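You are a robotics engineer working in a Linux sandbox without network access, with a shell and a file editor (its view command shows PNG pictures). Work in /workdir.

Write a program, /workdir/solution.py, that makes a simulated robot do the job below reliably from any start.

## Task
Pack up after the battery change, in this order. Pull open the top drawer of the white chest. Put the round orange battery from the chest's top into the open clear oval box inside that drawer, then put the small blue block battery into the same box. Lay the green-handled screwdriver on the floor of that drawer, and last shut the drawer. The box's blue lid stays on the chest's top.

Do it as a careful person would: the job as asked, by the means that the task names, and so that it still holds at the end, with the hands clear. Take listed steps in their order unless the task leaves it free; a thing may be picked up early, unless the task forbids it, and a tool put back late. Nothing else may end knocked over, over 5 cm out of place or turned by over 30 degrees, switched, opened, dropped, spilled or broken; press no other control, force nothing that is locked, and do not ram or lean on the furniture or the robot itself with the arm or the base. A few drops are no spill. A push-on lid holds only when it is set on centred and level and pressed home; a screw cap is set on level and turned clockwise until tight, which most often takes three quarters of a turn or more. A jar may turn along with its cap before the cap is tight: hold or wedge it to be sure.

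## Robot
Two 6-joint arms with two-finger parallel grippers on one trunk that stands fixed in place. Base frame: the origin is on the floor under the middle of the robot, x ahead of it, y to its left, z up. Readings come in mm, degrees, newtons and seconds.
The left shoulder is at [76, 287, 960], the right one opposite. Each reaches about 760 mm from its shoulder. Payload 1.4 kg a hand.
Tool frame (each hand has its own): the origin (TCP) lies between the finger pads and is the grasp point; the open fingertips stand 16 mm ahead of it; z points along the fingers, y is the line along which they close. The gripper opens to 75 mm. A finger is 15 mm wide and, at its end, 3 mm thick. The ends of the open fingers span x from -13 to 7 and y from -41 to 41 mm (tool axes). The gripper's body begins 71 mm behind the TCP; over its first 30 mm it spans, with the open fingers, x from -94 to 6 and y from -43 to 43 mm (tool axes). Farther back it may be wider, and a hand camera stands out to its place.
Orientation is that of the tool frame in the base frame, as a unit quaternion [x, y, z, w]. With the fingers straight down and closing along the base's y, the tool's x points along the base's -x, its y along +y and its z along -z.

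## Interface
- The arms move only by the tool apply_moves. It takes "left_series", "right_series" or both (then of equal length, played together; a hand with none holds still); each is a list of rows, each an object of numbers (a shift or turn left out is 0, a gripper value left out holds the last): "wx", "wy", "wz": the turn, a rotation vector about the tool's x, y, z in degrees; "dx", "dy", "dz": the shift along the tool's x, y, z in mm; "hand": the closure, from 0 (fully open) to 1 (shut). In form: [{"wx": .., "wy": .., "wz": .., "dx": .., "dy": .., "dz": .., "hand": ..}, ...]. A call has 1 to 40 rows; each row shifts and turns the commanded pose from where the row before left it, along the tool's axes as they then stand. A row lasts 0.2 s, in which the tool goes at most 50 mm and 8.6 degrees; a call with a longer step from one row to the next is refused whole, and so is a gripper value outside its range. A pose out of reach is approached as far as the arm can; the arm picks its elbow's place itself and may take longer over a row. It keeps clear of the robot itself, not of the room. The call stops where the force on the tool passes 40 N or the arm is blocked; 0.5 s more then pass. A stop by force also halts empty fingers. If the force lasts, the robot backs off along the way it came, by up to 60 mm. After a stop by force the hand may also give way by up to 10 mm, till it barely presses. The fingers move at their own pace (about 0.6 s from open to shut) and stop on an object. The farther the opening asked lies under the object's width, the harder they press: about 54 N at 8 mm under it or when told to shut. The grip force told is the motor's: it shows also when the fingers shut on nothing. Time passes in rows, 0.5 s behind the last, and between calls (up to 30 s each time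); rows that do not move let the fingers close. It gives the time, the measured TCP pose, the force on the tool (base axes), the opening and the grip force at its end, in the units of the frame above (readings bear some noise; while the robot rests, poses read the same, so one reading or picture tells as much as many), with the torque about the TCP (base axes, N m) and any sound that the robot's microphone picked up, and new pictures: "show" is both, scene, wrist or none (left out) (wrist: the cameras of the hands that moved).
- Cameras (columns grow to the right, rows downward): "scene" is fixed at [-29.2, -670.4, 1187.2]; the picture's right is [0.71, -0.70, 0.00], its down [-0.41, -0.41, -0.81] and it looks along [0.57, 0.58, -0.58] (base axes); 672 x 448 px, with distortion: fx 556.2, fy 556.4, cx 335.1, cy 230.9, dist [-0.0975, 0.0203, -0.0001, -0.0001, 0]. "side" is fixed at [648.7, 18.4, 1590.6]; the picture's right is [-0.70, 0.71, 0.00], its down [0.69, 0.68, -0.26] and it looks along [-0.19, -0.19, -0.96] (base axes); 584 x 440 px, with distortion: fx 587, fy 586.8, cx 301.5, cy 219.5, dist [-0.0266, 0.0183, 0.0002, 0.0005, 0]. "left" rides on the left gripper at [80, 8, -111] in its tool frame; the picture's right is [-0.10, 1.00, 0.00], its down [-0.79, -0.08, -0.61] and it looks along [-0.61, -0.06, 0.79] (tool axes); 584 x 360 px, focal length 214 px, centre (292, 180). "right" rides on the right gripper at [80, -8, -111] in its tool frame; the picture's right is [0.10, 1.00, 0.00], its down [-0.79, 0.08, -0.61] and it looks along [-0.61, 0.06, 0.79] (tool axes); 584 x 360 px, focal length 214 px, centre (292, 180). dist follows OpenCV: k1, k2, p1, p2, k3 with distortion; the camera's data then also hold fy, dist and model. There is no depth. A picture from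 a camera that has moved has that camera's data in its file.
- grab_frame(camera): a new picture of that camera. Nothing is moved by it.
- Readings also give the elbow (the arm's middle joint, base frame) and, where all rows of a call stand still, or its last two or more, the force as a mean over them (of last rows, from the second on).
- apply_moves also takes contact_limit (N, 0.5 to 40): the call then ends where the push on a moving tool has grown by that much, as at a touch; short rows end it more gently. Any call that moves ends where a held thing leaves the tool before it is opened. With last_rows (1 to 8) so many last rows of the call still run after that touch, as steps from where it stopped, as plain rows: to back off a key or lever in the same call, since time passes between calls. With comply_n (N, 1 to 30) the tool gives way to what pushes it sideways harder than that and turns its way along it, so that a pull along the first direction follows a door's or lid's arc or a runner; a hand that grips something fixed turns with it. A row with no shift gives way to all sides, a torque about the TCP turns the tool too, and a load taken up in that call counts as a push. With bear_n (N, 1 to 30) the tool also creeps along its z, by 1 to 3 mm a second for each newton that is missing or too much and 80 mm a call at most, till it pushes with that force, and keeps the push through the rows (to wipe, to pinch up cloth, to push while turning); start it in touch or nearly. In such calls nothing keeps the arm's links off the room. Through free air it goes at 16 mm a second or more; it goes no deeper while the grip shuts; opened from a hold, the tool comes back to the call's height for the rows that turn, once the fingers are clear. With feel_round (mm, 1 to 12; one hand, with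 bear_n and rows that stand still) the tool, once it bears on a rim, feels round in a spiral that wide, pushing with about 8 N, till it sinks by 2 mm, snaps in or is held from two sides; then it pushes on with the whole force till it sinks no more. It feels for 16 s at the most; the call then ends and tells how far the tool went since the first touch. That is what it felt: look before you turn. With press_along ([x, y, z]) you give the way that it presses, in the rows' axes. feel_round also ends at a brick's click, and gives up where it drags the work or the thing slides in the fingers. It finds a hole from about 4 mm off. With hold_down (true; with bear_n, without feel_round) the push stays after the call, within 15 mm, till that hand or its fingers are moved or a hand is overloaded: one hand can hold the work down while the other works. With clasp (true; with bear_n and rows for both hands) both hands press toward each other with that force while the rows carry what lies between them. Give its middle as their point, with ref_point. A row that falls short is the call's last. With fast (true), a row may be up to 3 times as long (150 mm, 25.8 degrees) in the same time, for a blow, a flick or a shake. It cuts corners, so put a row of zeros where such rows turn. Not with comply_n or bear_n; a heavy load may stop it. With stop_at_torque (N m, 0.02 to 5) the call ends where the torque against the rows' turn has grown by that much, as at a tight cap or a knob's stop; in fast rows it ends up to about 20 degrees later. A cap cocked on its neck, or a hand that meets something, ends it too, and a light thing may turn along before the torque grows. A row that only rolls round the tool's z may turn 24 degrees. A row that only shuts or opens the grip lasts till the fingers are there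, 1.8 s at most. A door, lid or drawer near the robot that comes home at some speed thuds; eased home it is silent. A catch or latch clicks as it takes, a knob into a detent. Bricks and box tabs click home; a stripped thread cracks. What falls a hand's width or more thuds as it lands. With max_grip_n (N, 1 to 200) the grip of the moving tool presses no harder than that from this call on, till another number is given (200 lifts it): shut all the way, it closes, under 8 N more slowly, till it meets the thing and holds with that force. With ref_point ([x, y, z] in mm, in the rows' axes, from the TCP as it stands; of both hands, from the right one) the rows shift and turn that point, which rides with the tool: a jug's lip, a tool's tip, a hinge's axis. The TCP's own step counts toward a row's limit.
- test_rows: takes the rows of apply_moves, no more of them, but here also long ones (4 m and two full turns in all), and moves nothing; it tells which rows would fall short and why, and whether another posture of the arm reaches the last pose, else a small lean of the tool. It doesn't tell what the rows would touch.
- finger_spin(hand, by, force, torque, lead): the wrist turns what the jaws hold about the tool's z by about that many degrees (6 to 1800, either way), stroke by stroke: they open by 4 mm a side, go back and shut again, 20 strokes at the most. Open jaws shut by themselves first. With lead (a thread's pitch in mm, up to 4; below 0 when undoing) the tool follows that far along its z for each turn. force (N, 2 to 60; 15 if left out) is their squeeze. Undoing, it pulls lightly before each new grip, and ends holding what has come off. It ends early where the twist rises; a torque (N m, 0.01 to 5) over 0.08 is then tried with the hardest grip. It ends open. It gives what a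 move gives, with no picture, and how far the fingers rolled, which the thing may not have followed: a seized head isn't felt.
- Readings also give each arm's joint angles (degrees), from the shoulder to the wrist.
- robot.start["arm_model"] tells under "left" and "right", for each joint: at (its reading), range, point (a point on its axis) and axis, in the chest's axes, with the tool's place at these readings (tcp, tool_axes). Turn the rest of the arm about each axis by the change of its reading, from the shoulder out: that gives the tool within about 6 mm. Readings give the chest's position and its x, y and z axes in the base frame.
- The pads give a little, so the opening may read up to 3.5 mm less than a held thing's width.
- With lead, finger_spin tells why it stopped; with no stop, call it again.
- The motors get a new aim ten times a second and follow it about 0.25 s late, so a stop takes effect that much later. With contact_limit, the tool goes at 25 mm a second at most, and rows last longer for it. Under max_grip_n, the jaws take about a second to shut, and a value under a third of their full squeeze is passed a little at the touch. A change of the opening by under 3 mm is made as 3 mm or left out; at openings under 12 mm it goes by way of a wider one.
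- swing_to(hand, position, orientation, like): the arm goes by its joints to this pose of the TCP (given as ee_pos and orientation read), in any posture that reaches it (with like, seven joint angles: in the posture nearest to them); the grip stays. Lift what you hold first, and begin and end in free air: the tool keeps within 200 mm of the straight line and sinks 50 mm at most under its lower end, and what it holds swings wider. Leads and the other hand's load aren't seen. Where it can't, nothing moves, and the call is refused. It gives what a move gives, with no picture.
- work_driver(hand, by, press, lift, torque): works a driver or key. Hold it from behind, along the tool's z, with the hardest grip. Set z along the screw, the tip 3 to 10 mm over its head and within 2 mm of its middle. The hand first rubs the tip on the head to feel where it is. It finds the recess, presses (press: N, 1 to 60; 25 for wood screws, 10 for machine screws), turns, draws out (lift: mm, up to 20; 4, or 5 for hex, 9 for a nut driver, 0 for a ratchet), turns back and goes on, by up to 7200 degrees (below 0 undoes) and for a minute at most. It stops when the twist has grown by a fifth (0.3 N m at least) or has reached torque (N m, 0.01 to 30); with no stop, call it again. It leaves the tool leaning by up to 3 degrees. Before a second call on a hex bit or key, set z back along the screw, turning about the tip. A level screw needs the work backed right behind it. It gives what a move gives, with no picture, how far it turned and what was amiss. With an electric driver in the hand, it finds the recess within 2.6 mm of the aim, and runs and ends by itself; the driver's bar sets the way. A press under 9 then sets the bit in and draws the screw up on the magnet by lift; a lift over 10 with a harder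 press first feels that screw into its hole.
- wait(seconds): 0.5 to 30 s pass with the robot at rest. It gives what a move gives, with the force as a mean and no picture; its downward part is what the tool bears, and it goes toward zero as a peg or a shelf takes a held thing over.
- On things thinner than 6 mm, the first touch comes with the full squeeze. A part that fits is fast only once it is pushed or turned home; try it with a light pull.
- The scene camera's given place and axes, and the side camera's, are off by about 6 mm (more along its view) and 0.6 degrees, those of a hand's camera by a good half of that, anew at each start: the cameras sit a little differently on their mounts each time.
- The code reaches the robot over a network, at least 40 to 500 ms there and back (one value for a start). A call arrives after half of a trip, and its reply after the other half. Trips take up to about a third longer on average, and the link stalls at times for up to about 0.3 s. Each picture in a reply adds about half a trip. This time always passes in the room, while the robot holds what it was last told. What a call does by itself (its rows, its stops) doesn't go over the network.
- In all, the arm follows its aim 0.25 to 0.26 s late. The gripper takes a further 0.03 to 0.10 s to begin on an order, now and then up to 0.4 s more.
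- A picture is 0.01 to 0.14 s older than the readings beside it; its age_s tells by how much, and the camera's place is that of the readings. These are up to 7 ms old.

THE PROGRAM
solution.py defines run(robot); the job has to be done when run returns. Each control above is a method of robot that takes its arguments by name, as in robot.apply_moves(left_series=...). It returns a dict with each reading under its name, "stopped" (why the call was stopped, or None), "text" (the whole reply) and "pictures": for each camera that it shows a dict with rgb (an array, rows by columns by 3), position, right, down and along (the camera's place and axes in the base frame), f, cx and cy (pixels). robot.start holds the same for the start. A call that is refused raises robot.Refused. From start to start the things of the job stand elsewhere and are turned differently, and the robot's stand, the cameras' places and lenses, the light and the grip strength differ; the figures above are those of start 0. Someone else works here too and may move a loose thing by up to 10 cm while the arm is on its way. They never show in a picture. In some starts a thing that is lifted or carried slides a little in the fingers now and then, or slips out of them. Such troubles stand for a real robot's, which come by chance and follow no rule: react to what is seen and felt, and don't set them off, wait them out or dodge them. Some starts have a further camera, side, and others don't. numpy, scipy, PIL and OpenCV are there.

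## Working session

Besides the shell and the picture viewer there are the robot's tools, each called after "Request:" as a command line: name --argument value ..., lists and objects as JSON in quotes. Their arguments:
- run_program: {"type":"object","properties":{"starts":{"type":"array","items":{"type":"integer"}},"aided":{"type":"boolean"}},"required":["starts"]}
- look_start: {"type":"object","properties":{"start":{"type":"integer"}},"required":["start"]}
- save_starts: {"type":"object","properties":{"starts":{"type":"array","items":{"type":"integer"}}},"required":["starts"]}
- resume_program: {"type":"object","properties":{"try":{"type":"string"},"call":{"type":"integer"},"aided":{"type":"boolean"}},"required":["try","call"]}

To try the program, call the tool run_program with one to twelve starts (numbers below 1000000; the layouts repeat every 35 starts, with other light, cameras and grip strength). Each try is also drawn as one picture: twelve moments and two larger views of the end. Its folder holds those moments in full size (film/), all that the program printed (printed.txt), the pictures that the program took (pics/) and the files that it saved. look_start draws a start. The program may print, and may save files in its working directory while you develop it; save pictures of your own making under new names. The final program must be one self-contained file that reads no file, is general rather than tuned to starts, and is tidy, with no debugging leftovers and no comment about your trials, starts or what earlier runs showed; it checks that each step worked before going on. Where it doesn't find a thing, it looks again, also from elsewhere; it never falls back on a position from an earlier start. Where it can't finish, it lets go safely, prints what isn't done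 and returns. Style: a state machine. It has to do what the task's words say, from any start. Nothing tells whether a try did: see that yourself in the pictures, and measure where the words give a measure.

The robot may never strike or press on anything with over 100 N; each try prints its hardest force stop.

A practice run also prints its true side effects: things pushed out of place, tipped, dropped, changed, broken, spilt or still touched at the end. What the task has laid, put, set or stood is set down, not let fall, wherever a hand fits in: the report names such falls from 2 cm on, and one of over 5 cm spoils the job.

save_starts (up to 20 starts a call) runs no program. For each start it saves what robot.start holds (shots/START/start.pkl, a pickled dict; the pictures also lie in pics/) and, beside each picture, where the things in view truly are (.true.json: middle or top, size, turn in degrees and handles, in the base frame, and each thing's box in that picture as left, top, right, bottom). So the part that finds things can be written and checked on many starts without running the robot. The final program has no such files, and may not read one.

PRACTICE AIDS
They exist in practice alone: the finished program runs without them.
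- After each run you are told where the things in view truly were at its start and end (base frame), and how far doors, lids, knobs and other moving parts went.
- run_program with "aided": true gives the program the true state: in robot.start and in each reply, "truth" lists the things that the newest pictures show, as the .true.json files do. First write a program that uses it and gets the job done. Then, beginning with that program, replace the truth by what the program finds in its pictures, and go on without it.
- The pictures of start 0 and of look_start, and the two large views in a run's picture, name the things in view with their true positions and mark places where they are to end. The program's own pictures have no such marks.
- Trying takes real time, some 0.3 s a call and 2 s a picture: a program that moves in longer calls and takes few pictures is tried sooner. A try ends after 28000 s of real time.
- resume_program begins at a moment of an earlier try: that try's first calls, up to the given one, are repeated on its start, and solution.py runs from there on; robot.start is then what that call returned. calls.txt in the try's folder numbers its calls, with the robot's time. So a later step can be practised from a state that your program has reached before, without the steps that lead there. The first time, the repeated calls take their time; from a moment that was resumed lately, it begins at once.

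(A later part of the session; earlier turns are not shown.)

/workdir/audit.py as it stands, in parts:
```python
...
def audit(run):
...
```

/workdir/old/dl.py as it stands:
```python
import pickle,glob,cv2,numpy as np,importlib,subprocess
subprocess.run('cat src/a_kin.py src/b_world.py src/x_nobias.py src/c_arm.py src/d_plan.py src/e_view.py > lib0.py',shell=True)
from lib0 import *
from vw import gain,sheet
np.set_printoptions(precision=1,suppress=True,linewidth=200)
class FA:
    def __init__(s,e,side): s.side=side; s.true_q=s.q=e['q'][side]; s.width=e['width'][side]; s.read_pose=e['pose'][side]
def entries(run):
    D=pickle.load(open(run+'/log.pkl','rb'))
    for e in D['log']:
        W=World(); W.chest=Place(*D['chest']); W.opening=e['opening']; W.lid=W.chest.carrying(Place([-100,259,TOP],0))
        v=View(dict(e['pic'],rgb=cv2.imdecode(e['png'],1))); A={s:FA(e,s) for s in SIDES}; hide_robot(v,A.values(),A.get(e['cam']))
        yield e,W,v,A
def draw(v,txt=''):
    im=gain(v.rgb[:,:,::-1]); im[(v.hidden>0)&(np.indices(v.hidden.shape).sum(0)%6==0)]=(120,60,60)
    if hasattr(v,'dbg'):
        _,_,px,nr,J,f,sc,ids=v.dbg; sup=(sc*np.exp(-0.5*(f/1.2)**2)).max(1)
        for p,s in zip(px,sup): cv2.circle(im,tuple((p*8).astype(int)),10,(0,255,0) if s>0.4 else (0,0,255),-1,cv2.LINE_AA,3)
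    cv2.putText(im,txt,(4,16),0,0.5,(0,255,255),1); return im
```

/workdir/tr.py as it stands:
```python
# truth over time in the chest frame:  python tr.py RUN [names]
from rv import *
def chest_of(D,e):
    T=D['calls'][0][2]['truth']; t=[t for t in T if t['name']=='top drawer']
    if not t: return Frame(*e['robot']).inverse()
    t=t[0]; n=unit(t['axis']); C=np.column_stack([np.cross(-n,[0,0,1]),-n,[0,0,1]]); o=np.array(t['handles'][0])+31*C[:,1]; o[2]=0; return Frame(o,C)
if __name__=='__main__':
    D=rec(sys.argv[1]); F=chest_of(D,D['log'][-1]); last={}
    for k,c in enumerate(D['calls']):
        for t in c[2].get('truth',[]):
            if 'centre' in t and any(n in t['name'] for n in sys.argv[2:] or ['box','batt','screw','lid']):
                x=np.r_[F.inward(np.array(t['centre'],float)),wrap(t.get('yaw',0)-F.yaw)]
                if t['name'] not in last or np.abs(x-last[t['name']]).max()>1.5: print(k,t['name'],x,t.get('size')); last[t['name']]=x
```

Request:
run_program --starts '[17,25,28,30,32,33,34]' --aided true

```text
start 17: the program ran to its end; ended at 454 s after 159 calls; force stops 0; side effects: none; picture: runs/021_start17/film.png
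truly, at the start (base frame, mm): top drawer middle [557.0, -73.0, 464.0], slid to 0.0 (shut 0.0, open 300.0); zinc-carbon battery middle [587.0, -68.0, 610.0], turned -89.0 degrees; block battery middle [421.0, -74.0, 612.0], turned -45.0 degrees; cross-head screwdriver middle [533.0, -185.0, 612.0], turned 33.0 degrees; blue box lid middle [707.0, -85.0, 608.0], turned -135.0 degrees
truly, at the end (base frame, mm): top drawer middle [557.0, -73.0, 464.0], slid to -0.0 (shut 0.0, open 300.0)
truly, parts that move: top drawer slides from 0 (shut) to 300 (open) mm: 0 at the start, 0 to 289.4 on the way, -0 at the end; drawer lock turns from 0 (shut) to 90 (open) degrees: -0 at the start, -0 to -0 on the way, -0 at the end; middle drawer slides from 0 (shut) to 300 (open) mm: 0 at the start, 0 to 0 on the way, 0 at the end; bottom drawer slides from 0 (shut) to 300 (open) mm: 0 at the start, 0 to 0 on the way, 0 at the end; locking bar slides from 0 (shut) to 4 (open) mm: -0 at the start, -0 to -0 on the way, -0 at the end

start 25: the program ran to its end; ended at 603 s after 233 calls; force stops 0; side effects: none; picture: runs/021_start25/film.png
truly, at the start (base frame, mm): top drawer middle [698.0, -73.0, 464.0], slid to 0.0 (shut 0.0, open 300.0); zinc-carbon battery middle [636.0, -149.0, 610.0], turned 159.0 degrees; block battery middle [563.0, -74.0, 612.0], turned -45.0 degrees; cross-head screwdriver middle [535.0, -213.0, 612.0], turned -51.0 degrees
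truly, at the end (base frame, mm): top drawer middle [698.0, -73.0, 464.0], slid to 0.0 (shut 0.0, open 300.0)
truly, parts that move: top drawer slides from 0 (shut) to 300 (open) mm: 0 at the start, 0 to 294 on the way, 0 at the end; drawer lock turns from 0 (shut) to 90 (open) degrees: -0 at the start, -0 to -0 on the way, -0 at the end; middle drawer slides from 0 (shut) to 300 (open) mm: 0 at the start, 0 to 0 on the way, 0 at the end; bottom drawer slides from 0 (shut) to 300 (open) mm: 0 at the start, 0 to 0 on the way, 0 at the end; locking bar slides from 0 (shut) to 4 (open) mm: -0 at the start, -0 to -0 on the way, -0 at the end

start 28: the program ran to its end; ended at 394 s after 161 calls; force stops 0; side effects: none; picture: runs/021_start28/film.png
truly, at the start (base frame, mm): top drawer middle [492.0, -295.0, 464.0], slid to 0.0 (shut 0.0, open 300.0); zinc-carbon battery middle [552.0, -199.0, 610.0], turned -179.0 degrees; block battery middle [396.0, -200.0, 612.0], turned -90.0 degrees; cross-head screwdriver middle [394.0, -371.0, 612.0], turned 133.0 degrees; blue box lid middle [590.0, -410.0, 608.0], turned -180.0 degrees
truly, at the end (base frame, mm): top drawer middle [492.0, -295.0, 464.0], slid to 0.1 (shut 0.0, open 300.0)
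truly, parts that move: top drawer slides from 0 (shut) to 300 (open) mm: 0 at the start, 0 to 292.5 on the way, 0.1 at the end; drawer lock turns from 0 (shut) to 90 (open) degrees: -0 at the start, -0 to -0 on the way, -0 at the end; middle drawer slides from 0 (shut) to 300 (open) mm: 0 at the start, 0 to 0 on the way, 0 at the end; bottom drawer slides from 0 (shut) to 300 (open) mm: 0 at the start, 0 to 0 on the way, 0 at the end; locking bar slides from 0 (shut) to 4 (open) mm: -0 at the start, -0 to -0 on the way, -0 at the end

start 30: the program ran to its end; ended at 437 s after 183 calls; force stops 0; side effects: none; picture: runs/021_start30/film.png
truly, at the start (base frame, mm): top drawer middle [442.0, -445.0, 464.0], slid to 0.0 (shut 0.0, open 300.0); zinc-carbon battery middle [516.0, -338.0, 610.0], turned 59.0 degrees; block battery middle [346.0, -350.0, 612.0], turned -90.0 degrees; cross-head screwdriver middle [296.0, -554.0, 612.0], turned 148.0 degrees; blue box lid middle [540.0, -560.0, 608.0], turned -180.0 degrees; drawer lock middle [632.0, -326.0, 561.0], turned to -0.0 degrees (shut 0.0, open 90.0)
truly, at the end (base frame, mm): top drawer middle [442.0, -445.0, 464.0], slid to -0.0 (shut 0.0, open 300.0); zinc-carbon battery middle [406.0, -481.0, 435.0], turned 14.0 degrees
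truly, parts that move: top drawer slides from 0 (shut) to 300 (open) mm: 0 at the start, 0 to 293.1 on the way, -0 at the end; drawer lock turns from 0 (shut) to 90 (open) degrees: -0 at the start, -0 to -0 on the way, -0 at the end; middle drawer slides from 0 (shut) to 300 (open) mm: 0 at the start, 0 to 0 on the way, 0 at the end; bottom drawer slides from 0 (shut) to 300 (open) mm: 0 at the start, 0 to 0 on the way, 0 at the end; locking bar slides from 0 (shut) to 4 (open) mm: -0 at the start, -0 to -0 on the way, -0 at the end

start 32: the program ran to its end; ended at 419 s after 183 calls; force stops 0; side effects: none; picture: runs/021_start32/film.png
truly, at the start (base frame, mm): top drawer middle [492.0, -395.0, 464.0], slid to 0.0 (shut 0.0, open 300.0); zinc-carbon battery middle [442.0, -391.0, 610.0], turned -163.0 degrees; block battery middle [396.0, -300.0, 612.0], turned -90.0 degrees; cross-head screwdriver middle [369.0, -501.0, 612.0], turned 104.0 degrees
truly, at the end (base frame, mm): top drawer middle [492.0, -395.0, 464.0], slid to -0.0 (shut 0.0, open 300.0)
truly, parts that move: top drawer slides from 0 (shut) to 300 (open) mm: 0 at the start, 0 to 291.8 on the way, -0 at the end; middle drawer slides from 0 (shut) to 300 (open) mm: 0 at the start, 0 to 0 on the way, 0 at the end; bottom drawer slides from 0 (shut) to 300 (open) mm: 0 at the start, 0 to 0 on the way, 0 at the end; drawer lock turns from 0 (shut) to 90 (open) degrees: -0 at the start, -0 to -0 on the way, -0 at the end; locking bar slides from 0 (shut) to 4 (open) mm: -0 at the start, -0 to -0 on the way, -0 at the end

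start 33: the program ran to its end; ended at 402 s after 155 calls; force stops 0; side effects: none; picture: runs/021_start33/film.png
truly, at the start (base frame, mm): top drawer middle [442.0, -595.0, 464.0], slid to 0.0 (shut 0.0, open 300.0); zinc-carbon battery middle [409.0, -484.0, 610.0], turned 163.0 degrees; block battery middle [346.0, -500.0, 612.0], turned -90.0 degrees; cross-head screwdriver middle [283.0, -593.0, 612.0], turned -26.0 degrees; blue box lid middle [540.0, -710.0, 608.0], turned -180.0 degrees
truly, at the end (base frame, mm): top drawer middle [442.0, -595.0, 464.0], slid to -0.0 (shut 0.0, open 300.0); zinc-carbon battery middle [453.0, -590.0, 435.0], turned 102.0 degrees; block battery middle [411.0, -602.0, 437.0], turned 18.0 degrees; cross-head screwdriver middle [325.0, -650.0, 434.0], turned -69.0 degrees
truly, parts that move: top drawer slides from 0 (shut) to 300 (open) mm: 0 at the start, 0 to 288.5 on the way, -0 at the end; drawer lock turns from 0 (shut) to 90 (open) degrees: -0 at the start, -0 to -0 on the way, -0 at the end; middle drawer slides from 0 (shut) to 300 (open) mm: 0 at the start, 0 to 0 on the way, 0 at the end; bottom drawer slides from 0 (shut) to 300 (open) mm: 0 at the start, 0 to 0 on the way, 0 at the end; locking bar slides from 0 (shut) to 4 (open) mm: -0 at the start, -0 to -0 on the way, -0 at the end

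start 34: the program ran to its end; ended at 450 s after 182 calls; force stops 0; side effects: none; picture: runs/021_start34/film.png
truly, at the start (base frame, mm): top drawer middle [392.0, -645.0, 464.0], slid to 0.0 (shut 0.0, open 300.0); zinc-carbon battery middle [445.0, -609.0, 610.0], turned 71.0 degrees; block battery middle [296.0, -550.0, 612.0], turned -90.0 degrees; cross-head screwdriver middle [191.0, -713.0, 612.0], turned 105.0 degrees; blue box lid middle [490.0, -760.0, 608.0], turned -180.0 degrees
truly, at the end (base frame, mm): top drawer middle [392.0, -645.0, 464.0], slid to -0.0 (shut 0.0, open 300.0); zinc-carbon battery middle [431.0, -785.0, 435.0], turned 30.0 degrees; block battery middle [375.0, -754.0, 437.0], turned -85.0 degrees; cross-head screwdriver middle [415.0, -658.0, 434.0], turned -180.0 degrees
truly, parts that move: top drawer slides from 0 (shut) to 300 (open) mm: 0 at the start, 0 to 292.3 on the way, -0 at the end; middle drawer slides from 0 (shut) to 300 (open) mm: 0 at the start, 0 to 0 on the way, 0 at the end; bottom drawer slides from 0 (shut) to 300 (open) mm: 0 at the start, 0 to 0 on the way, 0 at the end; drawer lock turns from 0 (shut) to 90 (open) degrees: -0 at the start, -0 to -0 on the way, -0 at the end; locking bar slides from 0 (shut) to 4 (open) mm: -0 at the start, -0 to -0 on the way, -0 at the end
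98 pick: the blue battery is not where it was
```

```bash
cd /workdir && export OMP_NUM_THREADS=1 OPENBLAS_NUM_THREADS=1; python audit.py 021 | cut -c1-230 | sed 's/apply_moves stopped in//'; grep -h '   box' runs/021_start17/trace.txt runs/021_start30/trace.txt; grep -A12 -B12 'not where' runs/021_start34/trace.txt | cut -c1-200
```

```text
021_start17 DONE box[0, 265, -71]; zinc- z435 in; block z437 in; cross z434 out; falls r38,r65,r1; trim max 1.4 n>3 0; unsure 0 noroute 1 stops 1 relay 0 cpu 93
      !! 151  row 2 (left hand): the force on the tool changed by as much as was asked; the commanded pose now lies on the row's line,
021_start25 DONE box[-58, 254, 72]; zinc- z435 in; block z437 in; cross z434 out; falls r0,l57,r0,l67,l0; trim max 2.3 n>3 0; unsure 0 noroute 2 stops 1 relay 2 cpu 132
      !! 225  row 1 (left hand): the force on the tool changed by as much as was asked; the commanded pose now lies on the row's line,
021_start28 DONE box[-49, 135, -164]; zinc- z435 in; block z437 in; cross z434 out; falls r47,r58,r0; trim max 6.1 n>3 1; unsure 0 noroute 0 stops 1 relay 0 cpu 72
      !! 153  row 1 (left hand): the force on the tool changed by as much as was asked; the commanded pose now lies on the row's line,
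021_start30 DONE box[28, 156, 14]; zinc- z435 in; block z441 in; cross z434 out; falls r28,r45,r0; trim max 2.4 n>3 0; unsure 0 noroute 2 stops 1 relay 0 cpu 86
      !! 25 apply_moves None
021_start32 DONE box[7, 149, -28]; zinc- z435 in; block z437 in; cross z434 out; falls r31,r45,r0; trim max 1.4 n>3 0; unsure 0 noroute 0 stops 0 relay 0 cpu 74
021_start33 DONE box[2, 169, -82]; zinc- z435 in; block z437 in; cross z434 out; falls r31,r45,r0; trim max 2.4 n>3 0; unsure 0 noroute 2 stops 0 relay 0 cpu 74
021_start34 DONE box[-29, 262, -19]; zinc- z435 in; block z437 in; cross z434 out; falls r49,r62,r0; trim max 2.7 n>3 0; unsure 0 noroute 1 stops 0 relay 0 cpu 92
   box [  2.9 -28.  425. ] 109.6 score 106 rival 67
   box [  0.6 -28.4 425. ] 108.8 score 27 rival 15
   box [  0.9 -28.4 425. ] 109.3 score 96 rival 56
   box [-79.5 -83.4 425. ] 0.4 score 10 rival 8
   box [  0.8 -28.6 425. ] 108.7 score 98 rival 61
   box [  30.7 -139.   425. ] 13.2 score 145 rival 63
   box [  31.3 -139.6  425. ] 14.2 score 24 rival 16
   box [  30.9 -139.4  425. ] 13.8 score 148 rival 61
   box [  31.2 -139.3  425. ] 12.3 score 26 rival 16
   box [  30.2 -139.6  425. ] 14.5 score 142 rival 67
   look 86 scene sure 0.86 open 292.1  orange [-31.  -24.3 431.9] 3 ±2.2; blue b [ 94.7  48.4 611.7] -4 ±2.4; screwd [188.8 256.3 611.8] -75 ±2.6;
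   look 87 side sure 0.71 open 292.1  screwd [189.  254.4 611.8] -75 ±2.6;
   look 89 right sure 0.86 open 292.2 doubt 2.3 orange [-27.  -22.3 431.9] 5 ±2.9;
   look 91 right sure 0.70 open 292.1 doubt 2.2 orange [-27.  -23.4 431.9] 1 ±2.7;
   look 93 right sure 0.86 open 292.1 doubt 2.2 orange [-28.1 -22.5 431.9] 3 ±2.7;
   box [-27.1 -32.1 425. ] 161.2 score 86 rival 37
[93] choose_grasp blue battery cpu 36
   look 94 scene sure 0.87 open 292.1  orange [-28.1 -22.5 431.9] 3 ±2.7; blue b [ 94.7  48.4 611.7] -4 ±2.4; screwd [189.  254.4 611.8] -75 ±2.6;
   grasp right cost 0 [-0.5  0.  -0.5 -0.   0.7] p [ 99.3  48.2 619. ] fall 0 ('axis', 1, 'total', 36, '')
[94] pick blue battery cpu 48
   grip 95 50 -> 50.2 tool [ 123.7 -217.4  797.4]
   look 98 right sure 0.91 open 292.2 doubt 1.9
pick: the blue battery is not where it was
[98] recover blue battery cpu 49
[99] choose_grasp blue battery cpu 49
   look 100 scene sure 0.86 open 292.1  orange [-28.1 -22.5 431.9] 3 ±2.7; screwd [189.  254.4 611.8] -75 ±2.6;
   look 101 side sure 0.69 open 292.0  orange [-27.5 -23.5 431.9] 5 ±2.5; screwd [189.  254.4 611.8] -75 ±2.6;
   look 103 right sure 0.89 open 292.0 doubt 2.0 blue b [ 38.7 108.3 611.7] -1 ±5.6; screwd [189.  254.4 611.8] -75 ±2.6;
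   grasp right cost 0 [-0.  -0.   1.2 -0.   1.6] p [ 43.2 108.1 619. ] fall 0 ('axis', 1, 'total', 33, '')
[103] pick blue battery cpu 61
   grip 104 50 -> 50.2 tool [ 44.   94.8 726.1]
   look 107 right sure 0.94 open 292.0 doubt 2.0 blue b [ 37.7 107.1 611.7] -2 ±1.5;
    plan_grasp right cost 0 [-0.1  0.   0.9  0.   1.6] p [ 42.2 106.9 619. ] fall 0
   look 109 right sure 0.95 open 292.0 doubt 1.9 blue b [ 37.1 107.1 611.7] -2 ±1.5;
    plan_grasp right cost 0 [-0.1  0.   0.4  0.   1.6] p [ 41.7 106.9 619. ] fall 0
```

View /workdir/runs/021_start34/film.png

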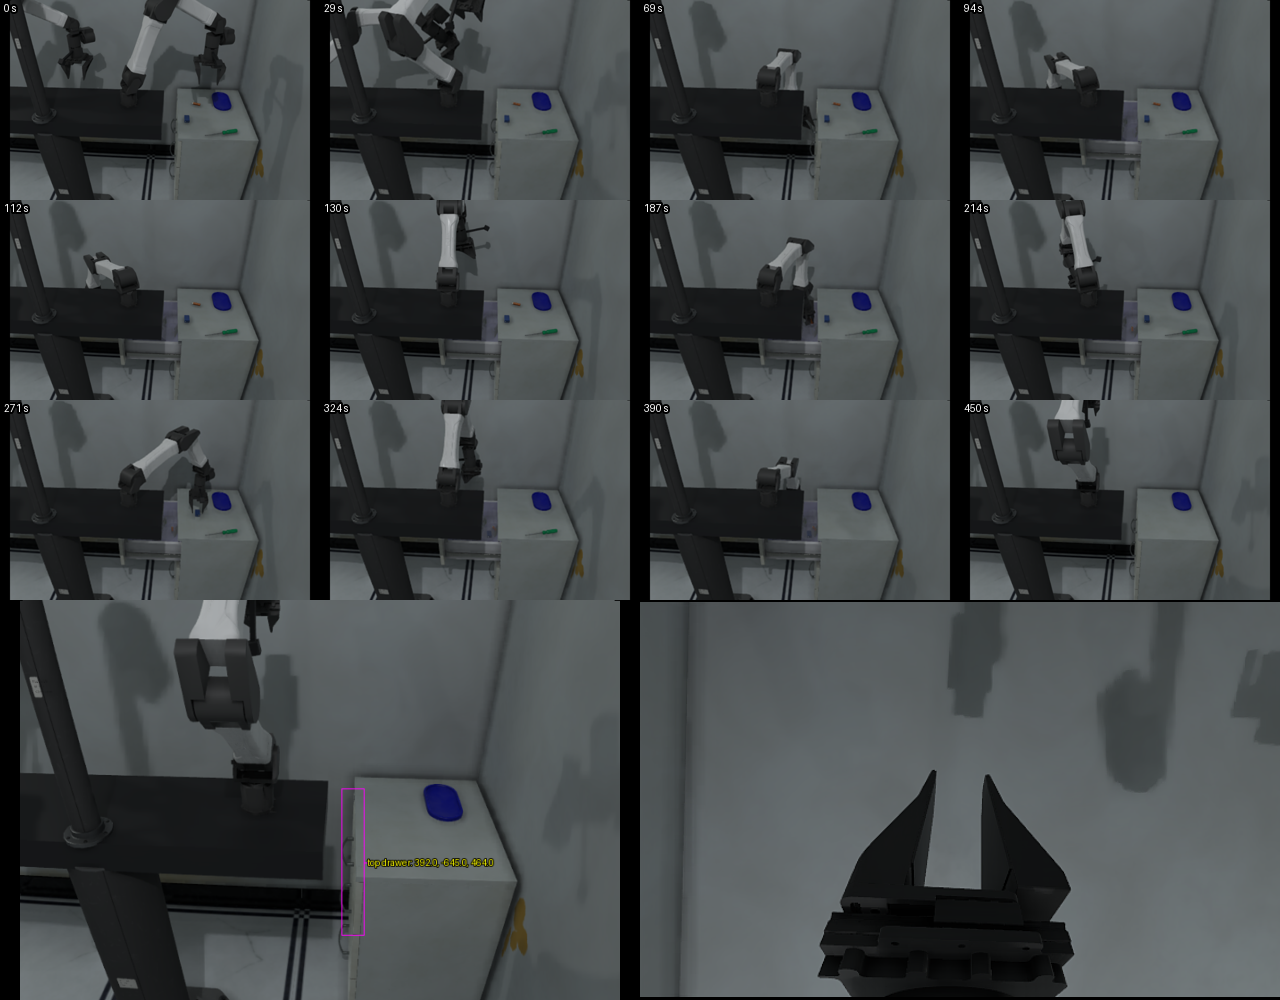

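Request:
run_program --starts '[105,114,115,124,111,127,134,125,107,112,117,108]' --aided true

```text
start 105: the program ran to its end; ended at 468 s after 201 calls; force stops 0; side effects: none; picture: runs/022_start105/film.png
truly, at the start (base frame, mm): top drawer middle [663.0, -179.0, 464.0], slid to 0.0 (shut 0.0, open 300.0); zinc-carbon battery middle [600.0, -83.0, 610.0], turned -139.0 degrees; block battery middle [527.0, -180.0, 612.0], turned -45.0 degrees; cross-head screwdriver middle [632.0, -281.0, 612.0], turned 101.0 degrees
truly, at the end (base frame, mm): top drawer middle [663.0, -179.0, 464.0], slid to -0.0 (shut 0.0, open 300.0)
truly, parts that move: top drawer slides from 0 (shut) to 300 (open) mm: 0 at the start, 0 to 294.1 on the way, -0 at the end; middle drawer slides from 0 (shut) to 300 (open) mm: 0 at the start, 0 to 0 on the way, 0 at the end; bottom drawer slides from 0 (shut) to 300 (open) mm: 0 at the start, 0 to 0 on the way, 0 at the end; drawer lock turns from 0 (shut) to 90 (open) degrees: -0 at the start, -0 to -0 on the way, -0 at the end; locking bar slides from 0 (shut) to 4 (open) mm: -0 at the start, -0 to -0 on the way, -0 at the end

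start 114: the program ran to its end; ended at 467 s after 180 calls; force stops 0; side effects: none; picture: runs/022_start114/film.png
truly, at the start (base frame, mm): top drawer middle [492.0, -296.0, 464.0], slid to 0.0 (shut 0.0, open 300.0); zinc-carbon battery middle [445.0, -255.0, 610.0], turned 64.0 degrees; block battery middle [396.0, -200.0, 612.0], turned -90.0 degrees; cross-head screwdriver middle [308.0, -380.0, 612.0], turned 68.0 degrees; blue box lid middle [590.0, -410.0, 608.0], turned 180.0 degrees; drawer lock middle [682.0, -176.0, 561.0], turned to -0.0 degrees (shut 0.0, open 90.0)
truly, at the end (base frame, mm): top drawer middle [492.0, -296.0, 464.0], slid to 0.1 (shut 0.0, open 300.0)
truly, parts that move: top drawer slides from 0 (shut) to 300 (open) mm: 0 at the start, 0 to 292.2 on the way, 0.1 at the end; drawer lock turns from 0 (shut) to 90 (open) degrees: -0 at the start, -0 to -0 on the way, -0 at the end; middle drawer slides from 0 (shut) to 300 (open) mm: 0 at the start, 0 to 0 on the way, 0 at the end; bottom drawer slides from 0 (shut) to 300 (open) mm: 0 at the start, 0 to 0 on the way, 0 at the end; locking bar slides from 0 (shut) to 4 (open) mm: -0 at the start, -0 to -0 on the way, -0 at the end

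start 115: the program ran to its end; ended at 407 s after 167 calls; force stops 1, the hardest at 40 N; side effects: none; picture: runs/022_start115/film.png
truly, at the start (base frame, mm): top drawer middle [492.0, -295.0, 464.0], slid to 0.0 (shut 0.0, open 300.0); zinc-carbon battery middle [498.0, -294.0, 610.0], turned -12.0 degrees; block battery middle [396.0, -200.0, 612.0], turned -90.0 degrees; cross-head screwdriver middle [362.0, -418.0, 612.0], turned -68.0 degrees; blue box lid middle [590.0, -410.0, 608.0], turned -180.0 degrees
truly, at the end (base frame, mm): top drawer middle [492.0, -295.0, 464.0], slid to 0.1 (shut 0.0, open 300.0)
truly, parts that move: top drawer slides from 0 (shut) to 300 (open) mm: 0 at the start, 0 to 292.7 on the way, 0.1 at the end; drawer lock turns from 0 (shut) to 90 (open) degrees: -0 at the start, -0 to -0 on the way, -0 at the end; middle drawer slides from 0 (shut) to 300 (open) mm: 0 at the start, 0 to 0 on the way, 0 at the end; bottom drawer slides from 0 (shut) to 300 (open) mm: 0 at the start, 0 to 0 on the way, 0 at the end; locking bar slides from 0 (shut) to 4 (open) mm: -0 at the start, -0 to -0 on the way, -0 at the end

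start 124: the program ran to its end; ended at 579 s after 201 calls; force stops 0; side effects: none; picture: runs/022_start124/film.png
truly, at the start (base frame, mm): top drawer middle [698.0, -144.0, 464.0], slid to 0.0 (shut 0.0, open 300.0); zinc-carbon battery middle [694.0, -149.0, 610.0], turned -53.0 degrees; block battery middle [563.0, -144.0, 612.0], turned -45.0 degrees; cross-head screwdriver middle [699.0, -287.0, 612.0], turned -56.0 degrees
truly, at the end (base frame, mm): top drawer middle [698.0, -144.0, 464.0], slid to 0.2 (shut 0.0, open 300.0)
truly, parts that move: top drawer slides from 0 (shut) to 300 (open) mm: 0 at the start, 0 to 292.9 on the way, 0.2 at the end; drawer lock turns from 0 (shut) to 90 (open) degrees: -0 at the start, -0 to -0 on the way, -0 at the end; middle drawer slides from 0 (shut) to 300 (open) mm: 0 at the start, 0 to 0 on the way, 0 at the end; bottom drawer slides from 0 (shut) to 300 (open) mm: 0 at the start, 0 to 0 on the way, 0 at the end; locking bar slides from 0 (shut) to 4 (open) mm: -0 at the start, -0 to -0 on the way, -0 at the end

start 111: the program ran to its end; ended at 252 s after 91 calls; force stops 0; side effects: none; picture: runs/022_start111/film.png
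truly, at the start (base frame, mm): top drawer middle [698.0, -144.0, 464.0], slid to 0.0 (shut 0.0, open 300.0); zinc-carbon battery middle [706.0, -52.0, 610.0], turned -45.0 degrees; block battery middle [563.0, -144.0, 612.0], turned -45.0 degrees; cross-head screwdriver middle [592.0, -307.0, 612.0], turned -84.0 degrees
truly, at the end (base frame, mm): top drawer middle [491.0, 64.0, 464.0], slid to 293.7 (shut 0.0, open 300.0); zinc-carbon battery middle [782.0, 66.0, 610.0], turned -24.0 degrees; oval box middle [644.0, 42.0, 474.0], turned 151.0 degrees; block battery middle [563.0, -144.0, 612.0], turned -45.0 degrees; cross-head screwdriver middle [592.0, -307.0, 612.0], turned -84.0 degrees; top drawer inside top [532.0, 23.0, 425.0], turned -135.0 degrees
truly, parts that move: top drawer slides from 0 (shut) to 300 (open) mm: 0 at the start, 0 to 293.7 on the way, 293.7 at the end; drawer lock turns from 0 (shut) to 90 (open) degrees: -0 at the start, -0 to -0 on the way, -0 at the end; middle drawer slides from 0 (shut) to 300 (open) mm: 0 at the start, 0 to 0 on the way, 0 at the end; bottom drawer slides from 0 (shut) to 300 (open) mm: 0 at the start, 0 to 0 on the way, 0 at the end; locking bar slides from 0 (shut) to 4 (open) mm: -0 at the start, -0 to -0 on the way, -0 at the end
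73 pick: the fingers missed the orange battery
76 choose_grasp: no hand can take the orange battery where it lies
78 choose_grasp: no hand can take the orange battery where it lies
80 choose_grasp: no hand can take the orange battery where it lies
82 choose_grasp: no hand can take the orange battery where it lies
84 choose_grasp: no hand can take the orange battery where it lies
86 choose_grasp: no hand can take the orange battery where it lies
88 choose_grasp: no hand can take the orange battery where it lies
90 choose_grasp: no hand can take the orange battery where it lies
91 Not done: the orange battery is not put away
91 Not done: the blue battery is not put away
91 Not done: the screwdriver is not put away
91 Not done: the drawer is not shut

start 127: the program ran to its end; ended at 468 s after 181 calls; force stops 0; side effects: none; picture: runs/022_start127/film.png
truly, at the start (base frame, mm): top drawer middle [628.0, -144.0, 464.0], slid to 0.0 (shut 0.0, open 300.0); zinc-carbon battery middle [698.0, -40.0, 610.0], turned 177.0 degrees; block battery middle [492.0, -144.0, 612.0], turned -45.0 degrees; cross-head screwdriver middle [589.0, -241.0, 612.0], turned -18.0 degrees
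truly, at the end (base frame, mm): top drawer middle [628.0, -144.0, 464.0], slid to 0.0 (shut 0.0, open 300.0)
truly, parts that move: top drawer slides from 0 (shut) to 300 (open) mm: 0 at the start, 0 to 294.1 on the way, 0 at the end; middle drawer slides from 0 (shut) to 300 (open) mm: 0 at the start, 0 to 0 on the way, 0 at the end; bottom drawer slides from 0 (shut) to 300 (open) mm: 0 at the start, 0 to 0 on the way, 0 at the end; drawer lock turns from 0 (shut) to 90 (open) degrees: -0 at the start, -0 to -0 on the way, -0 at the end; locking bar slides from 0 (shut) to 4 (open) mm: -0 at the start, -0 to -0 on the way, -0 at the end

start 134: the program ran to its end; ended at 475 s after 177 calls; force stops 0; side effects: none; picture: runs/022_start134/film.png
truly, at the start (base frame, mm): top drawer middle [663.0, -179.0, 464.0], slid to 0.0 (shut 0.0, open 300.0); zinc-carbon battery middle [723.0, -64.0, 610.0], turned 30.0 degrees; block battery middle [527.0, -180.0, 612.0], turned -45.0 degrees; cross-head screwdriver middle [637.0, -301.0, 612.0], turned 59.0 degrees
truly, at the end (base frame, mm): top drawer middle [663.0, -179.0, 464.0], slid to 0.6 (shut 0.0, open 300.0)
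truly, parts that move: top drawer slides from 0 (shut) to 300 (open) mm: 0 at the start, 0 to 292.7 on the way, 0.6 at the end; drawer lock turns from 0 (shut) to 90 (open) degrees: -0 at the start, -0 to -0 on the way, -0 at the end; middle drawer slides from 0 (shut) to 300 (open) mm: 0 at the start, 0 to 0 on the way, 0 at the end; bottom drawer slides from 0 (shut) to 300 (open) mm: 0 at the start, 0 to 0 on the way, 0 at the end; locking bar slides from 0 (shut) to 4 (open) mm: -0 at the start, -0 to -0 on the way, -0 at the end

start 125: the program ran to its end; ended at 471 s after 175 calls; force stops 0; side effects: none; picture: runs/022_start125/film.png
truly, at the start (base frame, mm): top drawer middle [698.0, -144.0, 464.0], slid to 0.0 (shut 0.0, open 300.0); zinc-carbon battery middle [698.0, -59.0, 610.0], turned -33.0 degrees; block battery middle [563.0, -144.0, 612.0], turned -45.0 degrees; cross-head screwdriver middle [596.0, -214.0, 612.0], turned 70.0 degrees
truly, at the end (base frame, mm): top drawer middle [698.0, -144.0, 464.0], slid to 0.1 (shut 0.0, open 300.0)
truly, parts that move: top drawer slides from 0 (shut) to 300 (open) mm: 0 at the start, 0 to 291.7 on the way, 0.1 at the end; middle drawer slides from 0 (shut) to 300 (open) mm: 0 at the start, 0 to 0 on the way, 0 at the end; bottom drawer slides from 0 (shut) to 300 (open) mm: 0 at the start, 0 to 0 on the way, 0 at the end; drawer lock turns from 0 (shut) to 90 (open) degrees: -0 at the start, -0 to -0 on the way, -0 at the end; locking bar slides from 0 (shut) to 4 (open) mm: -0 at the start, -0 to -0 on the way, -0 at the end

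start 107: the program ran to its end; ended at 417 s after 161 calls; force stops 0; side effects: none; picture: runs/022_start107/film.png
truly, at the start (base frame, mm): top drawer middle [698.0, -73.0, 464.0], slid to 0.0 (shut 0.0, open 300.0); zinc-carbon battery middle [713.0, 60.0, 610.0], turned -47.0 degrees; block battery middle [563.0, -74.0, 612.0], turned -45.0 degrees; cross-head screwdriver middle [583.0, -229.0, 612.0], turned -35.0 degrees
truly, at the end (base frame, mm): top drawer middle [698.0, -73.0, 464.0], slid to 0.1 (shut 0.0, open 300.0)
truly, parts that move: top drawer slides from 0 (shut) to 300 (open) mm: 0 at the start, 0 to 290.5 on the way, 0.1 at the end; drawer lock turns from 0 (shut) to 90 (open) degrees: -0 at the start, -0 to -0 on the way, -0 at the end; middle drawer slides from 0 (shut) to 300 (open) mm: 0 at the start, 0 to 0 on the way, 0 at the end; bottom drawer slides from 0 (shut) to 300 (open) mm: 0 at the start, 0 to 0 on the way, 0 at the end; locking bar slides from 0 (shut) to 4 (open) mm: -0 at the start, -0 to -0 on the way, -0 at the end

start 112: the program ran to its end; ended at 586 s after 224 calls; force stops 0; side effects: none; picture: runs/022_start112/film.png
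truly, at the start (base frame, mm): top drawer middle [698.0, -144.0, 464.0], slid to 0.0 (shut 0.0, open 300.0); zinc-carbon battery middle [683.0, -4.0, 610.0], turned -176.0 degrees; block battery middle [563.0, -144.0, 612.0], turned -45.0 degrees; cross-head screwdriver middle [548.0, -288.0, 612.0], turned -44.0 degrees
truly, at the end (base frame, mm): top drawer middle [698.0, -144.0, 464.0], slid to -0.0 (shut 0.0, open 300.0)
truly, parts that move: top drawer slides from 0 (shut) to 300 (open) mm: 0 at the start, 0 to 293.3 on the way, -0 at the end; drawer lock turns from 0 (shut) to 90 (open) degrees: -0 at the start, -0 to -0 on the way, -0 at the end; middle drawer slides from 0 (shut) to 300 (open) mm: 0 at the start, 0 to 0 on the way, 0 at the end; bottom drawer slides from 0 (shut) to 300 (open) mm: 0 at the start, 0 to 0 on the way, 0 at the end; locking bar slides from 0 (shut) to 4 (open) mm: -0 at the start, -0 to -0 on the way, -0 at the end

start 117: the program ran to its end; ended at 427 s after 175 calls; force stops 0; side effects: none; picture: runs/022_start117/film.png
truly, at the start (base frame, mm): top drawer middle [663.0, -108.0, 464.0], slid to 0.0 (shut 0.0, open 300.0); zinc-carbon battery middle [677.0, 49.0, 610.0], turned -125.0 degrees; block battery middle [527.0, -109.0, 612.0], turned -45.0 degrees; cross-head screwdriver middle [652.0, -238.0, 612.0], turned 117.0 degrees
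truly, at the end (base frame, mm): top drawer middle [663.0, -108.0, 464.0], slid to 0.1 (shut 0.0, open 300.0)
truly, parts that move: top drawer slides from 0 (shut) to 300 (open) mm: 0 at the start, 0 to 293.8 on the way, 0.1 at the end; drawer lock turns from 0 (shut) to 90 (open) degrees: -0 at the start, -0 to -0 on the way, -0 at the end; middle drawer slides from 0 (shut) to 300 (open) mm: 0 at the start, 0 to 0 on the way, 0 at the end; bottom drawer slides from 0 (shut) to 300 (open) mm: 0 at the start, 0 to 0 on the way, 0 at the end; locking bar slides from 0 (shut) to 4 (open) mm: -0 at the start, -0 to -0 on the way, -0 at the end

start 108: the program ran to its end; ended at 728 s after 249 calls; force stops 0; side effects: none; picture: runs/022_start108/film.png
truly, at the start (base frame, mm): top drawer middle [698.0, -144.0, 464.0], slid to 0.0 (shut 0.0, open 300.0); zinc-carbon battery middle [696.0, -109.0, 610.0], turned 162.0 degrees; block battery middle [563.0, -144.0, 612.0], turned -45.0 degrees; cross-head screwdriver middle [651.0, -349.0, 612.0], turned -66.0 degrees
truly, at the end (base frame, mm): top drawer middle [698.0, -144.0, 464.0], slid to -0.0 (shut 0.0, open 300.0)
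truly, parts that move: top drawer slides from 0 (shut) to 300 (open) mm: 0 at the start, 0 to 293.1 on the way, -0 at the end; drawer lock turns from 0 (shut) to 90 (open) degrees: -0 at the start, -0 to -0 on the way, -0 at the end; middle drawer slides from 0 (shut) to 300 (open) mm: 0 at the start, 0 to 0 on the way, 0 at the end; bottom drawer slides from 0 (shut) to 300 (open) mm: 0 at the start, 0 to 0 on the way, 0 at the end; locking bar slides from 0 (shut) to 4 (open) mm: -0 at the start, -0 to -0 on the way, -0 at the end
26 open_drawer: the left arm can't reach that far
132 pick: the blue battery slipped out of the right hand
```

```bash
cd /workdir && export OMP_NUM_THREADS=1 OPENBLAS_NUM_THREADS=1; cat > au.sh <<'E'
#!/bin/bash
export OMP_NUM_THREADS=1 OPENBLAS_NUM_THREADS=1
python audit.py "$@" | grep -v -E 'row [12] .*changed by as much' | sed -E 's/apply_moves stopped in//; s/zinc- z4[0-9]+ in; block z4[0-9]+ in; cross z434 out/OK/; s/unsure 0 //; s/relay 0 //; s/stops 0 //; s/noroute 0 //' | cut -c1-200
E
chmod +x au.sh; ./au.sh 022
```

```text
022_start105 DONE box[-11, 265, -36]; OK; falls r47,r57,r0; trim max 2.8 n>3 0; noroute 3 stops 1 cpu 98
022_start107 DONE box[9, 110, 173]; OK; falls l32,r60,r3; trim max 2.5 n>3 0; noroute 2 stops 1 cpu 91
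022_start108 DONE box[-68, 220, -36]; OK; falls r70,r77,r0; trim max 5.5 n>3 3; unsure 1 noroute 3 stops 3 cpu 115
      !! 36 apply_moves None
      !! 131  row 6 (right hand): the held thing left the tool; the commanded pose is now the measured one
022_start111 FAIL box[-96, 268, -74]; zinc- z610 out; block z612 out; cross z612 out; falls ; trim max 1.5 n>3 0; noroute 2 stops 1 cpu 65
      !! 24 apply_moves None
022_start112 DONE box[-92, 154, 68]; OK; falls l34,r92,r0; trim max 5.8 n>3 3; noroute 4 stops 2 cpu 105
      !! 31 apply_moves None
022_start114 DONE box[-134, 277, 90]; oval box moved 5/-2; OK; falls r85,r92,r0; trim max 2.1 n>3 0; noroute 2 stops 1 cpu 98
022_start115 DONE box[10, 192, -9]; OK; falls r36,r52,r0; trim max 1.4 n>3 0; stops 1 cpu 82
      !! 159  row 1 (left hand): the force on the tool passed its limit at 40 N (the readings are from after the stop); the commanded 
022_start117 DONE box[30, 176, -104]; OK; falls l34,r47,r0; trim max 3.7 n>3 1; noroute 3 stops 1 cpu 100
022_start124 DONE box[-28, 285, 30]; stubby f moved 4/0; OK; falls r91,r92,r0; trim max 1.9 n>3 0; noroute 3 stops 1 cpu 89
      !! 193  row 3 (left hand): the force on the tool changed by as much as was asked; the commanded pose now lies on the row's line,
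022_start125 DONE box[-59, 262, 37]; OK; falls r90,r90,r0; trim max 5.9 n>3 1; noroute 2 stops 1 cpu 90
      !! 167  row 3 (left hand): the force on the tool changed by as much as was asked; the commanded pose now lies on the row's line,
022_start127 DONE box[-78, 190, -153]; OK; falls r47,r61,r0; trim max 4.6 n>3 2; noroute 3 stops 1 cpu 104
022_start134 DONE box[-112, 172, 102]; OK; falls r76,r82,r0; trim max 5.6 n>3 2; noroute 2 stops 1 cpu 93
```

```bash
cd /workdir && export OMP_NUM_THREADS=1 OPENBLAS_NUM_THREADS=1; sed -n '/choose_grasp orange/,/recover/p' runs/022_start111/trace.txt | sed 's/blue b.*//; s/screwd.*//' | cut -c1-200 | head -24; python tr.py 022_start111 zinc; L=$(grep -E '^   look' runs/022_start111/trace.txt | awk '$2>50 && $2<76 && ($3=="left"||$3=="right") {printf "%s,",$2}'); python rv.py 2 022_start111:${L%,}; echo $L
```

```text
[59] choose_grasp orange battery cpu 24
   look 60 scene sure 0.82 open 292.5  orange [-70.5  78.5 609.9] 89 ±2.4; 
   grasp right cost 71 [-69.2  -2.  -48.1  13.9   1.2] p [-64.9  59.3 615.3] fall 0 ('axis', 1, 'total', 127, '')
[60] pick orange battery cpu 30
   look 63 right sure 0.93 open 292.5 doubt 3.1 orange [-72.7  77.8 609.9] 90 ±1.6;
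   grip 64 70 -> 70.2 tool [-88.   18.1 674. ]
   look 67 right sure 0.82 open 292.5 doubt 2.3
    plan_grasp right cost 73 [-69.2  -2.  -47.3  13.7   1.2] p [-66.8  58.8 615.3] fall 0
   look 69 right sure 0.89 open 292.5 doubt 2.2
    plan_grasp right cost 77 [-69.2  -2.  -47.3  13.7   1.2] p [-66.8  58.8 615.3] fall 0
   trim 70 [ 0.5  0.3 -1.1] at [-62.3  54.7 623.2]
   trim 71 [ 0.1 -0.4  1.4] at [-66.8  58.8 615.3]
   grip 72 0 -> 0.0 tool [-67.3  58.5 615.7]
   grip 73 70 -> 69.9 tool [-70.2  54.8 617.2]
pick: the fingers missed the orange battery
[73] recover orange battery cpu 32
[74] choose_grasp orange battery cpu 32
   look 75 scene sure 0.82 open 292.5  
   look 76 side sure 0.86 open 292.6  orange [-206.9   49.   609.9] 111 ±2.4; 
   grasp None None
choose_grasp: no hand can take the orange battery where it lies
[76] recover orange battery cpu 36
[76] choose_grasp orange battery cpu 36
   look 77 scene sure 0.82 open 292.7  
0 zinc-carbon battery [-73.5  85.  610.   90. ] [50.0, 14.0, 14.0]
72 zinc-carbon battery [-151.3   77.9  610.   111. ] [50.0, 14.0, 14.0]
73 zinc-carbon battery [-210.7   55.3  610.   111. ] [50.0, 14.0, 14.0]
55,57,59,63,67,69,
```

View /workdir/v/m.png

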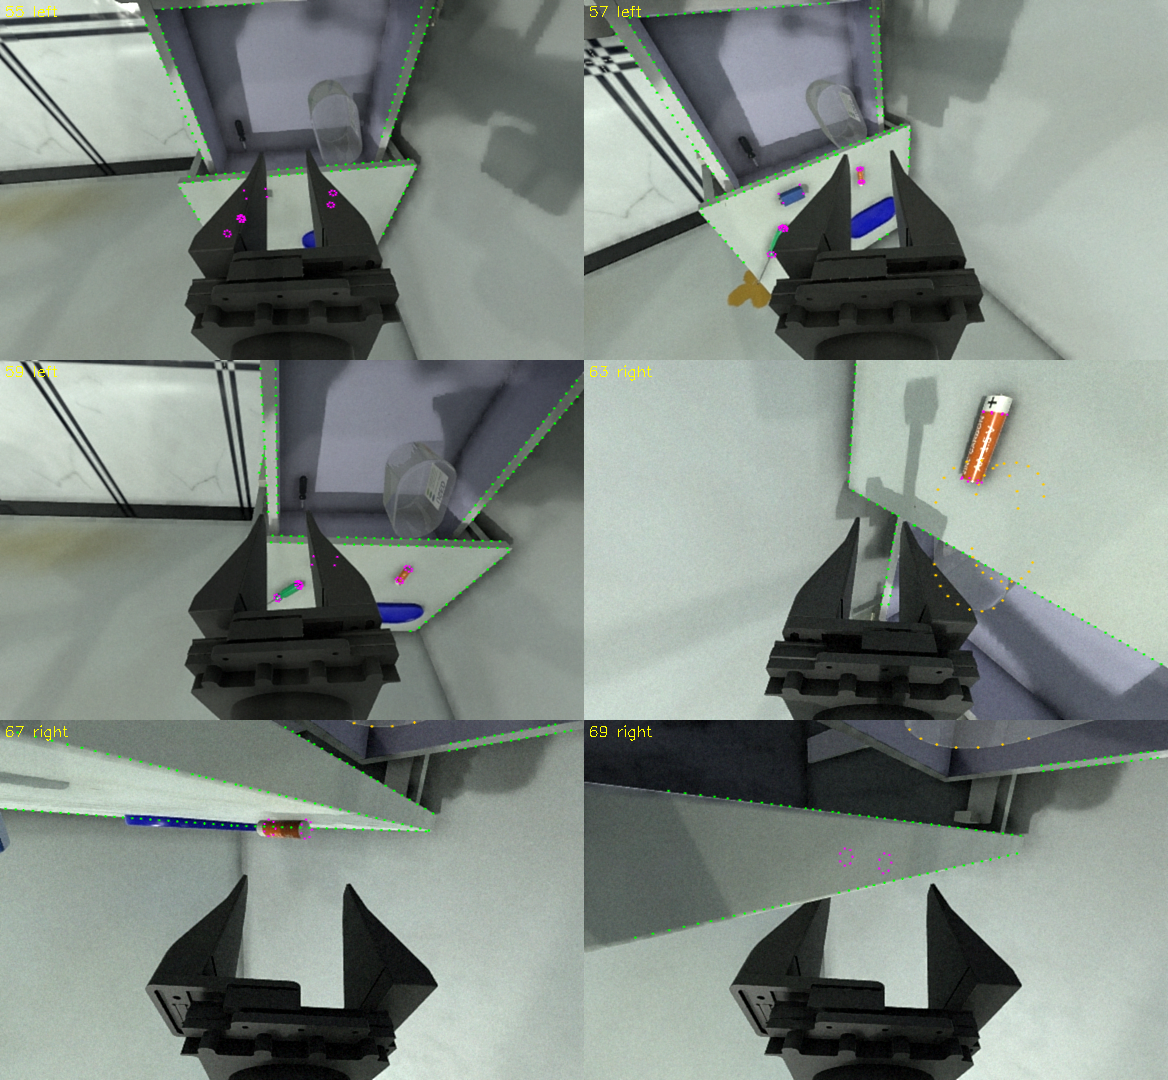

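```bash
cd /workdir && export OMP_NUM_THREADS=1 OPENBLAS_NUM_THREADS=1
for r in runs/01[5-8]* runs/02[12]*; do awk -v r=${r#runs/} '/choose_grasp/{t=$3} /^   grasp [lr]/{ if ($4>=12) print r, t, $0}' $r/trace.txt; done | sed 's/fall 0//; s/  */ /g' | sort -t' ' -k6 -n -r | cut -c1-130 | head -30
```

```text
022_start111 orange grasp right cost 71 [-69.2 -2. -48.1 13.9 1.2] p [-64.9 59.3 615.3] ('axis', 1, 'total', 127, '')
016_start6 orange grasp right cost 64 [-69.5 -2.1 -45.4 13.7 1.3] p [-64.3 58.4 615.3] ('axis', 1, 'total', 120, '')
016_start6 blue grasp right cost 58 [ 27. 8.2 -30. -20. 1. ] p [109. 46.5 624.1] ('axis', 1, 'total', 113, '')
022_start134 orange grasp right cost 57 [-51.6 0.2 8.4 15.3 1.6] p [-97.5 95.8 617.3] ('axis', 1, 'total', 99, '')
018_start25 blue grasp left cost 52 [-52.4 9.2 30. -1. 1.1] p [ 98.5 41. 621.3] ('axis', 1, 'total', 82, '')
016_start22 orange grasp left cost 46 [-70.5 1.8 20.7 15. 1.2] p [-113.9 102.8 614.9] ('axis', 1, 'total', 60, '')
016_start29 orange grasp right cost 39 [-50.2 0. 7.7 13.4 1.2] p [-99.3 97.3 617.5] ('axis', 1, 'total', 81, '')
022_start127 orange grasp right cost 38 [-49.2 -1.3 -15.9 14. 0.9] p [-110.3 107.6 618.1] ('axis', 1, 'total', 65, '')
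022_start112 orange grasp left cost 37 [-70.7 3.4 19.5 14.5 0.8] p [-77.3 19.4 614.9] ('axis', 1, 'total', 61, '')
022_start117 screwdriver grasp right cost 25 [-22. -11.2 -12.7 25. 1.3] p [107.3 240.7 623.9] ('axis', 1, 'total', 34, '')
016_start20 orange grasp right cost 24 [-68.8 -3.5 -23.8 0.2 1.5] p [-55.8 70.9 615.4] ('axis', 1, 'total', 74, '')
022_start125 orange grasp right cost 22 [-66.3 -3.5 -22.2 0. 0. ] p [-54.4 71.4 615.9] ('axis', 1, 'total', 74, '')
017_start5 orange grasp left cost 22 [20.8 -6.3 26.1 0.4 0.2] p [ 6.8 35.6 622.6] ('axis', 1, 'total', 35, '')
017_start24 orange grasp right cost 21 [-49.1 -1.3 -21.8 0.9 0.3] p [-35.7 141.5 618.1] ('axis', 1, 'total', 57, '')
022_start107 orange grasp left cost 16 [-67.5 -0.2 -11.2 7.3 1.1] p [-105.3 41.1 614.4] ('axis', 1, 'total', 33, '')
016_start31 orange grasp right cost 16 [-72.4 -1.8 -12.2 2.2 1.5] p [-104.4 72.3 614.5] ('axis', 0, 'total', 58, '')
022_start108 orange grasp right cost 15 [-62. -0.8 3.1 13. 0.2] p [-15.9 101.1 615.8] ('axis', 1, 'total', 56, '')
016_start3 orange grasp right cost 15 [-59.7 -1. 0. 12.8 1. ] p [-16.2 100.2 616.2] ('axis', 1, 'total', 57, '')
015_start2 orange grasp left cost 15 [-60. -0.2 -10. 10.2 0.5] p [-104.3 36.6 615.9] ('axis', 1, 'total', 29, '')
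018_start19 screwdriver grasp right cost 14 [-37.1 -4.1 -16.8 -11.8 1.6] p [ 93.3 203.2 620.6] ('axis', 1, 'total', 19, '')
017_start5 blue grasp left cost 14 [14.1 -8.2 18.5 -0.3 1. ] p [ 92.5 46. 623.8] ('axis', 1, 'total', 33, '')
017_start1 orange grasp right cost 14 [-42.4 -0.6 -0.7 10.2 1.3] p [-47.5 144.6 618.7] ('axis', 1, 'total', 58, '')
016_start18 orange grasp right cost 14 [-62. -0.1 16. -0. 0.5] p [-104.1 60.1 615.5] ('axis', 0, 'total', 37, '')
015_start7 orange grasp right cost 14 [-59.9 0.1 -6.3 11.5 0.1] p [-76.1 24. 615.9] ('axis', 1, 'total', 67, '')
022_start124 screwdriver grasp right cost 13 [-38. -5.1 -14.8 -12. 1.2] p [ 94.9 204.2 620.9] ('axis', 1, 'total', 15, '')
018_start15 orange grasp right cost 12 [-12.6 0.5 -9.2 -14. 1.2] p [ 42.2 58.9 619.9] ('axis', 1, 'total', 35, '')
016_start13 orange grasp left cost 12 [-67.3 0.6 7.3 0.1 0.1] p [-124.9 86.5 614.8] ('axis', 0, 'total', 39, '')
```

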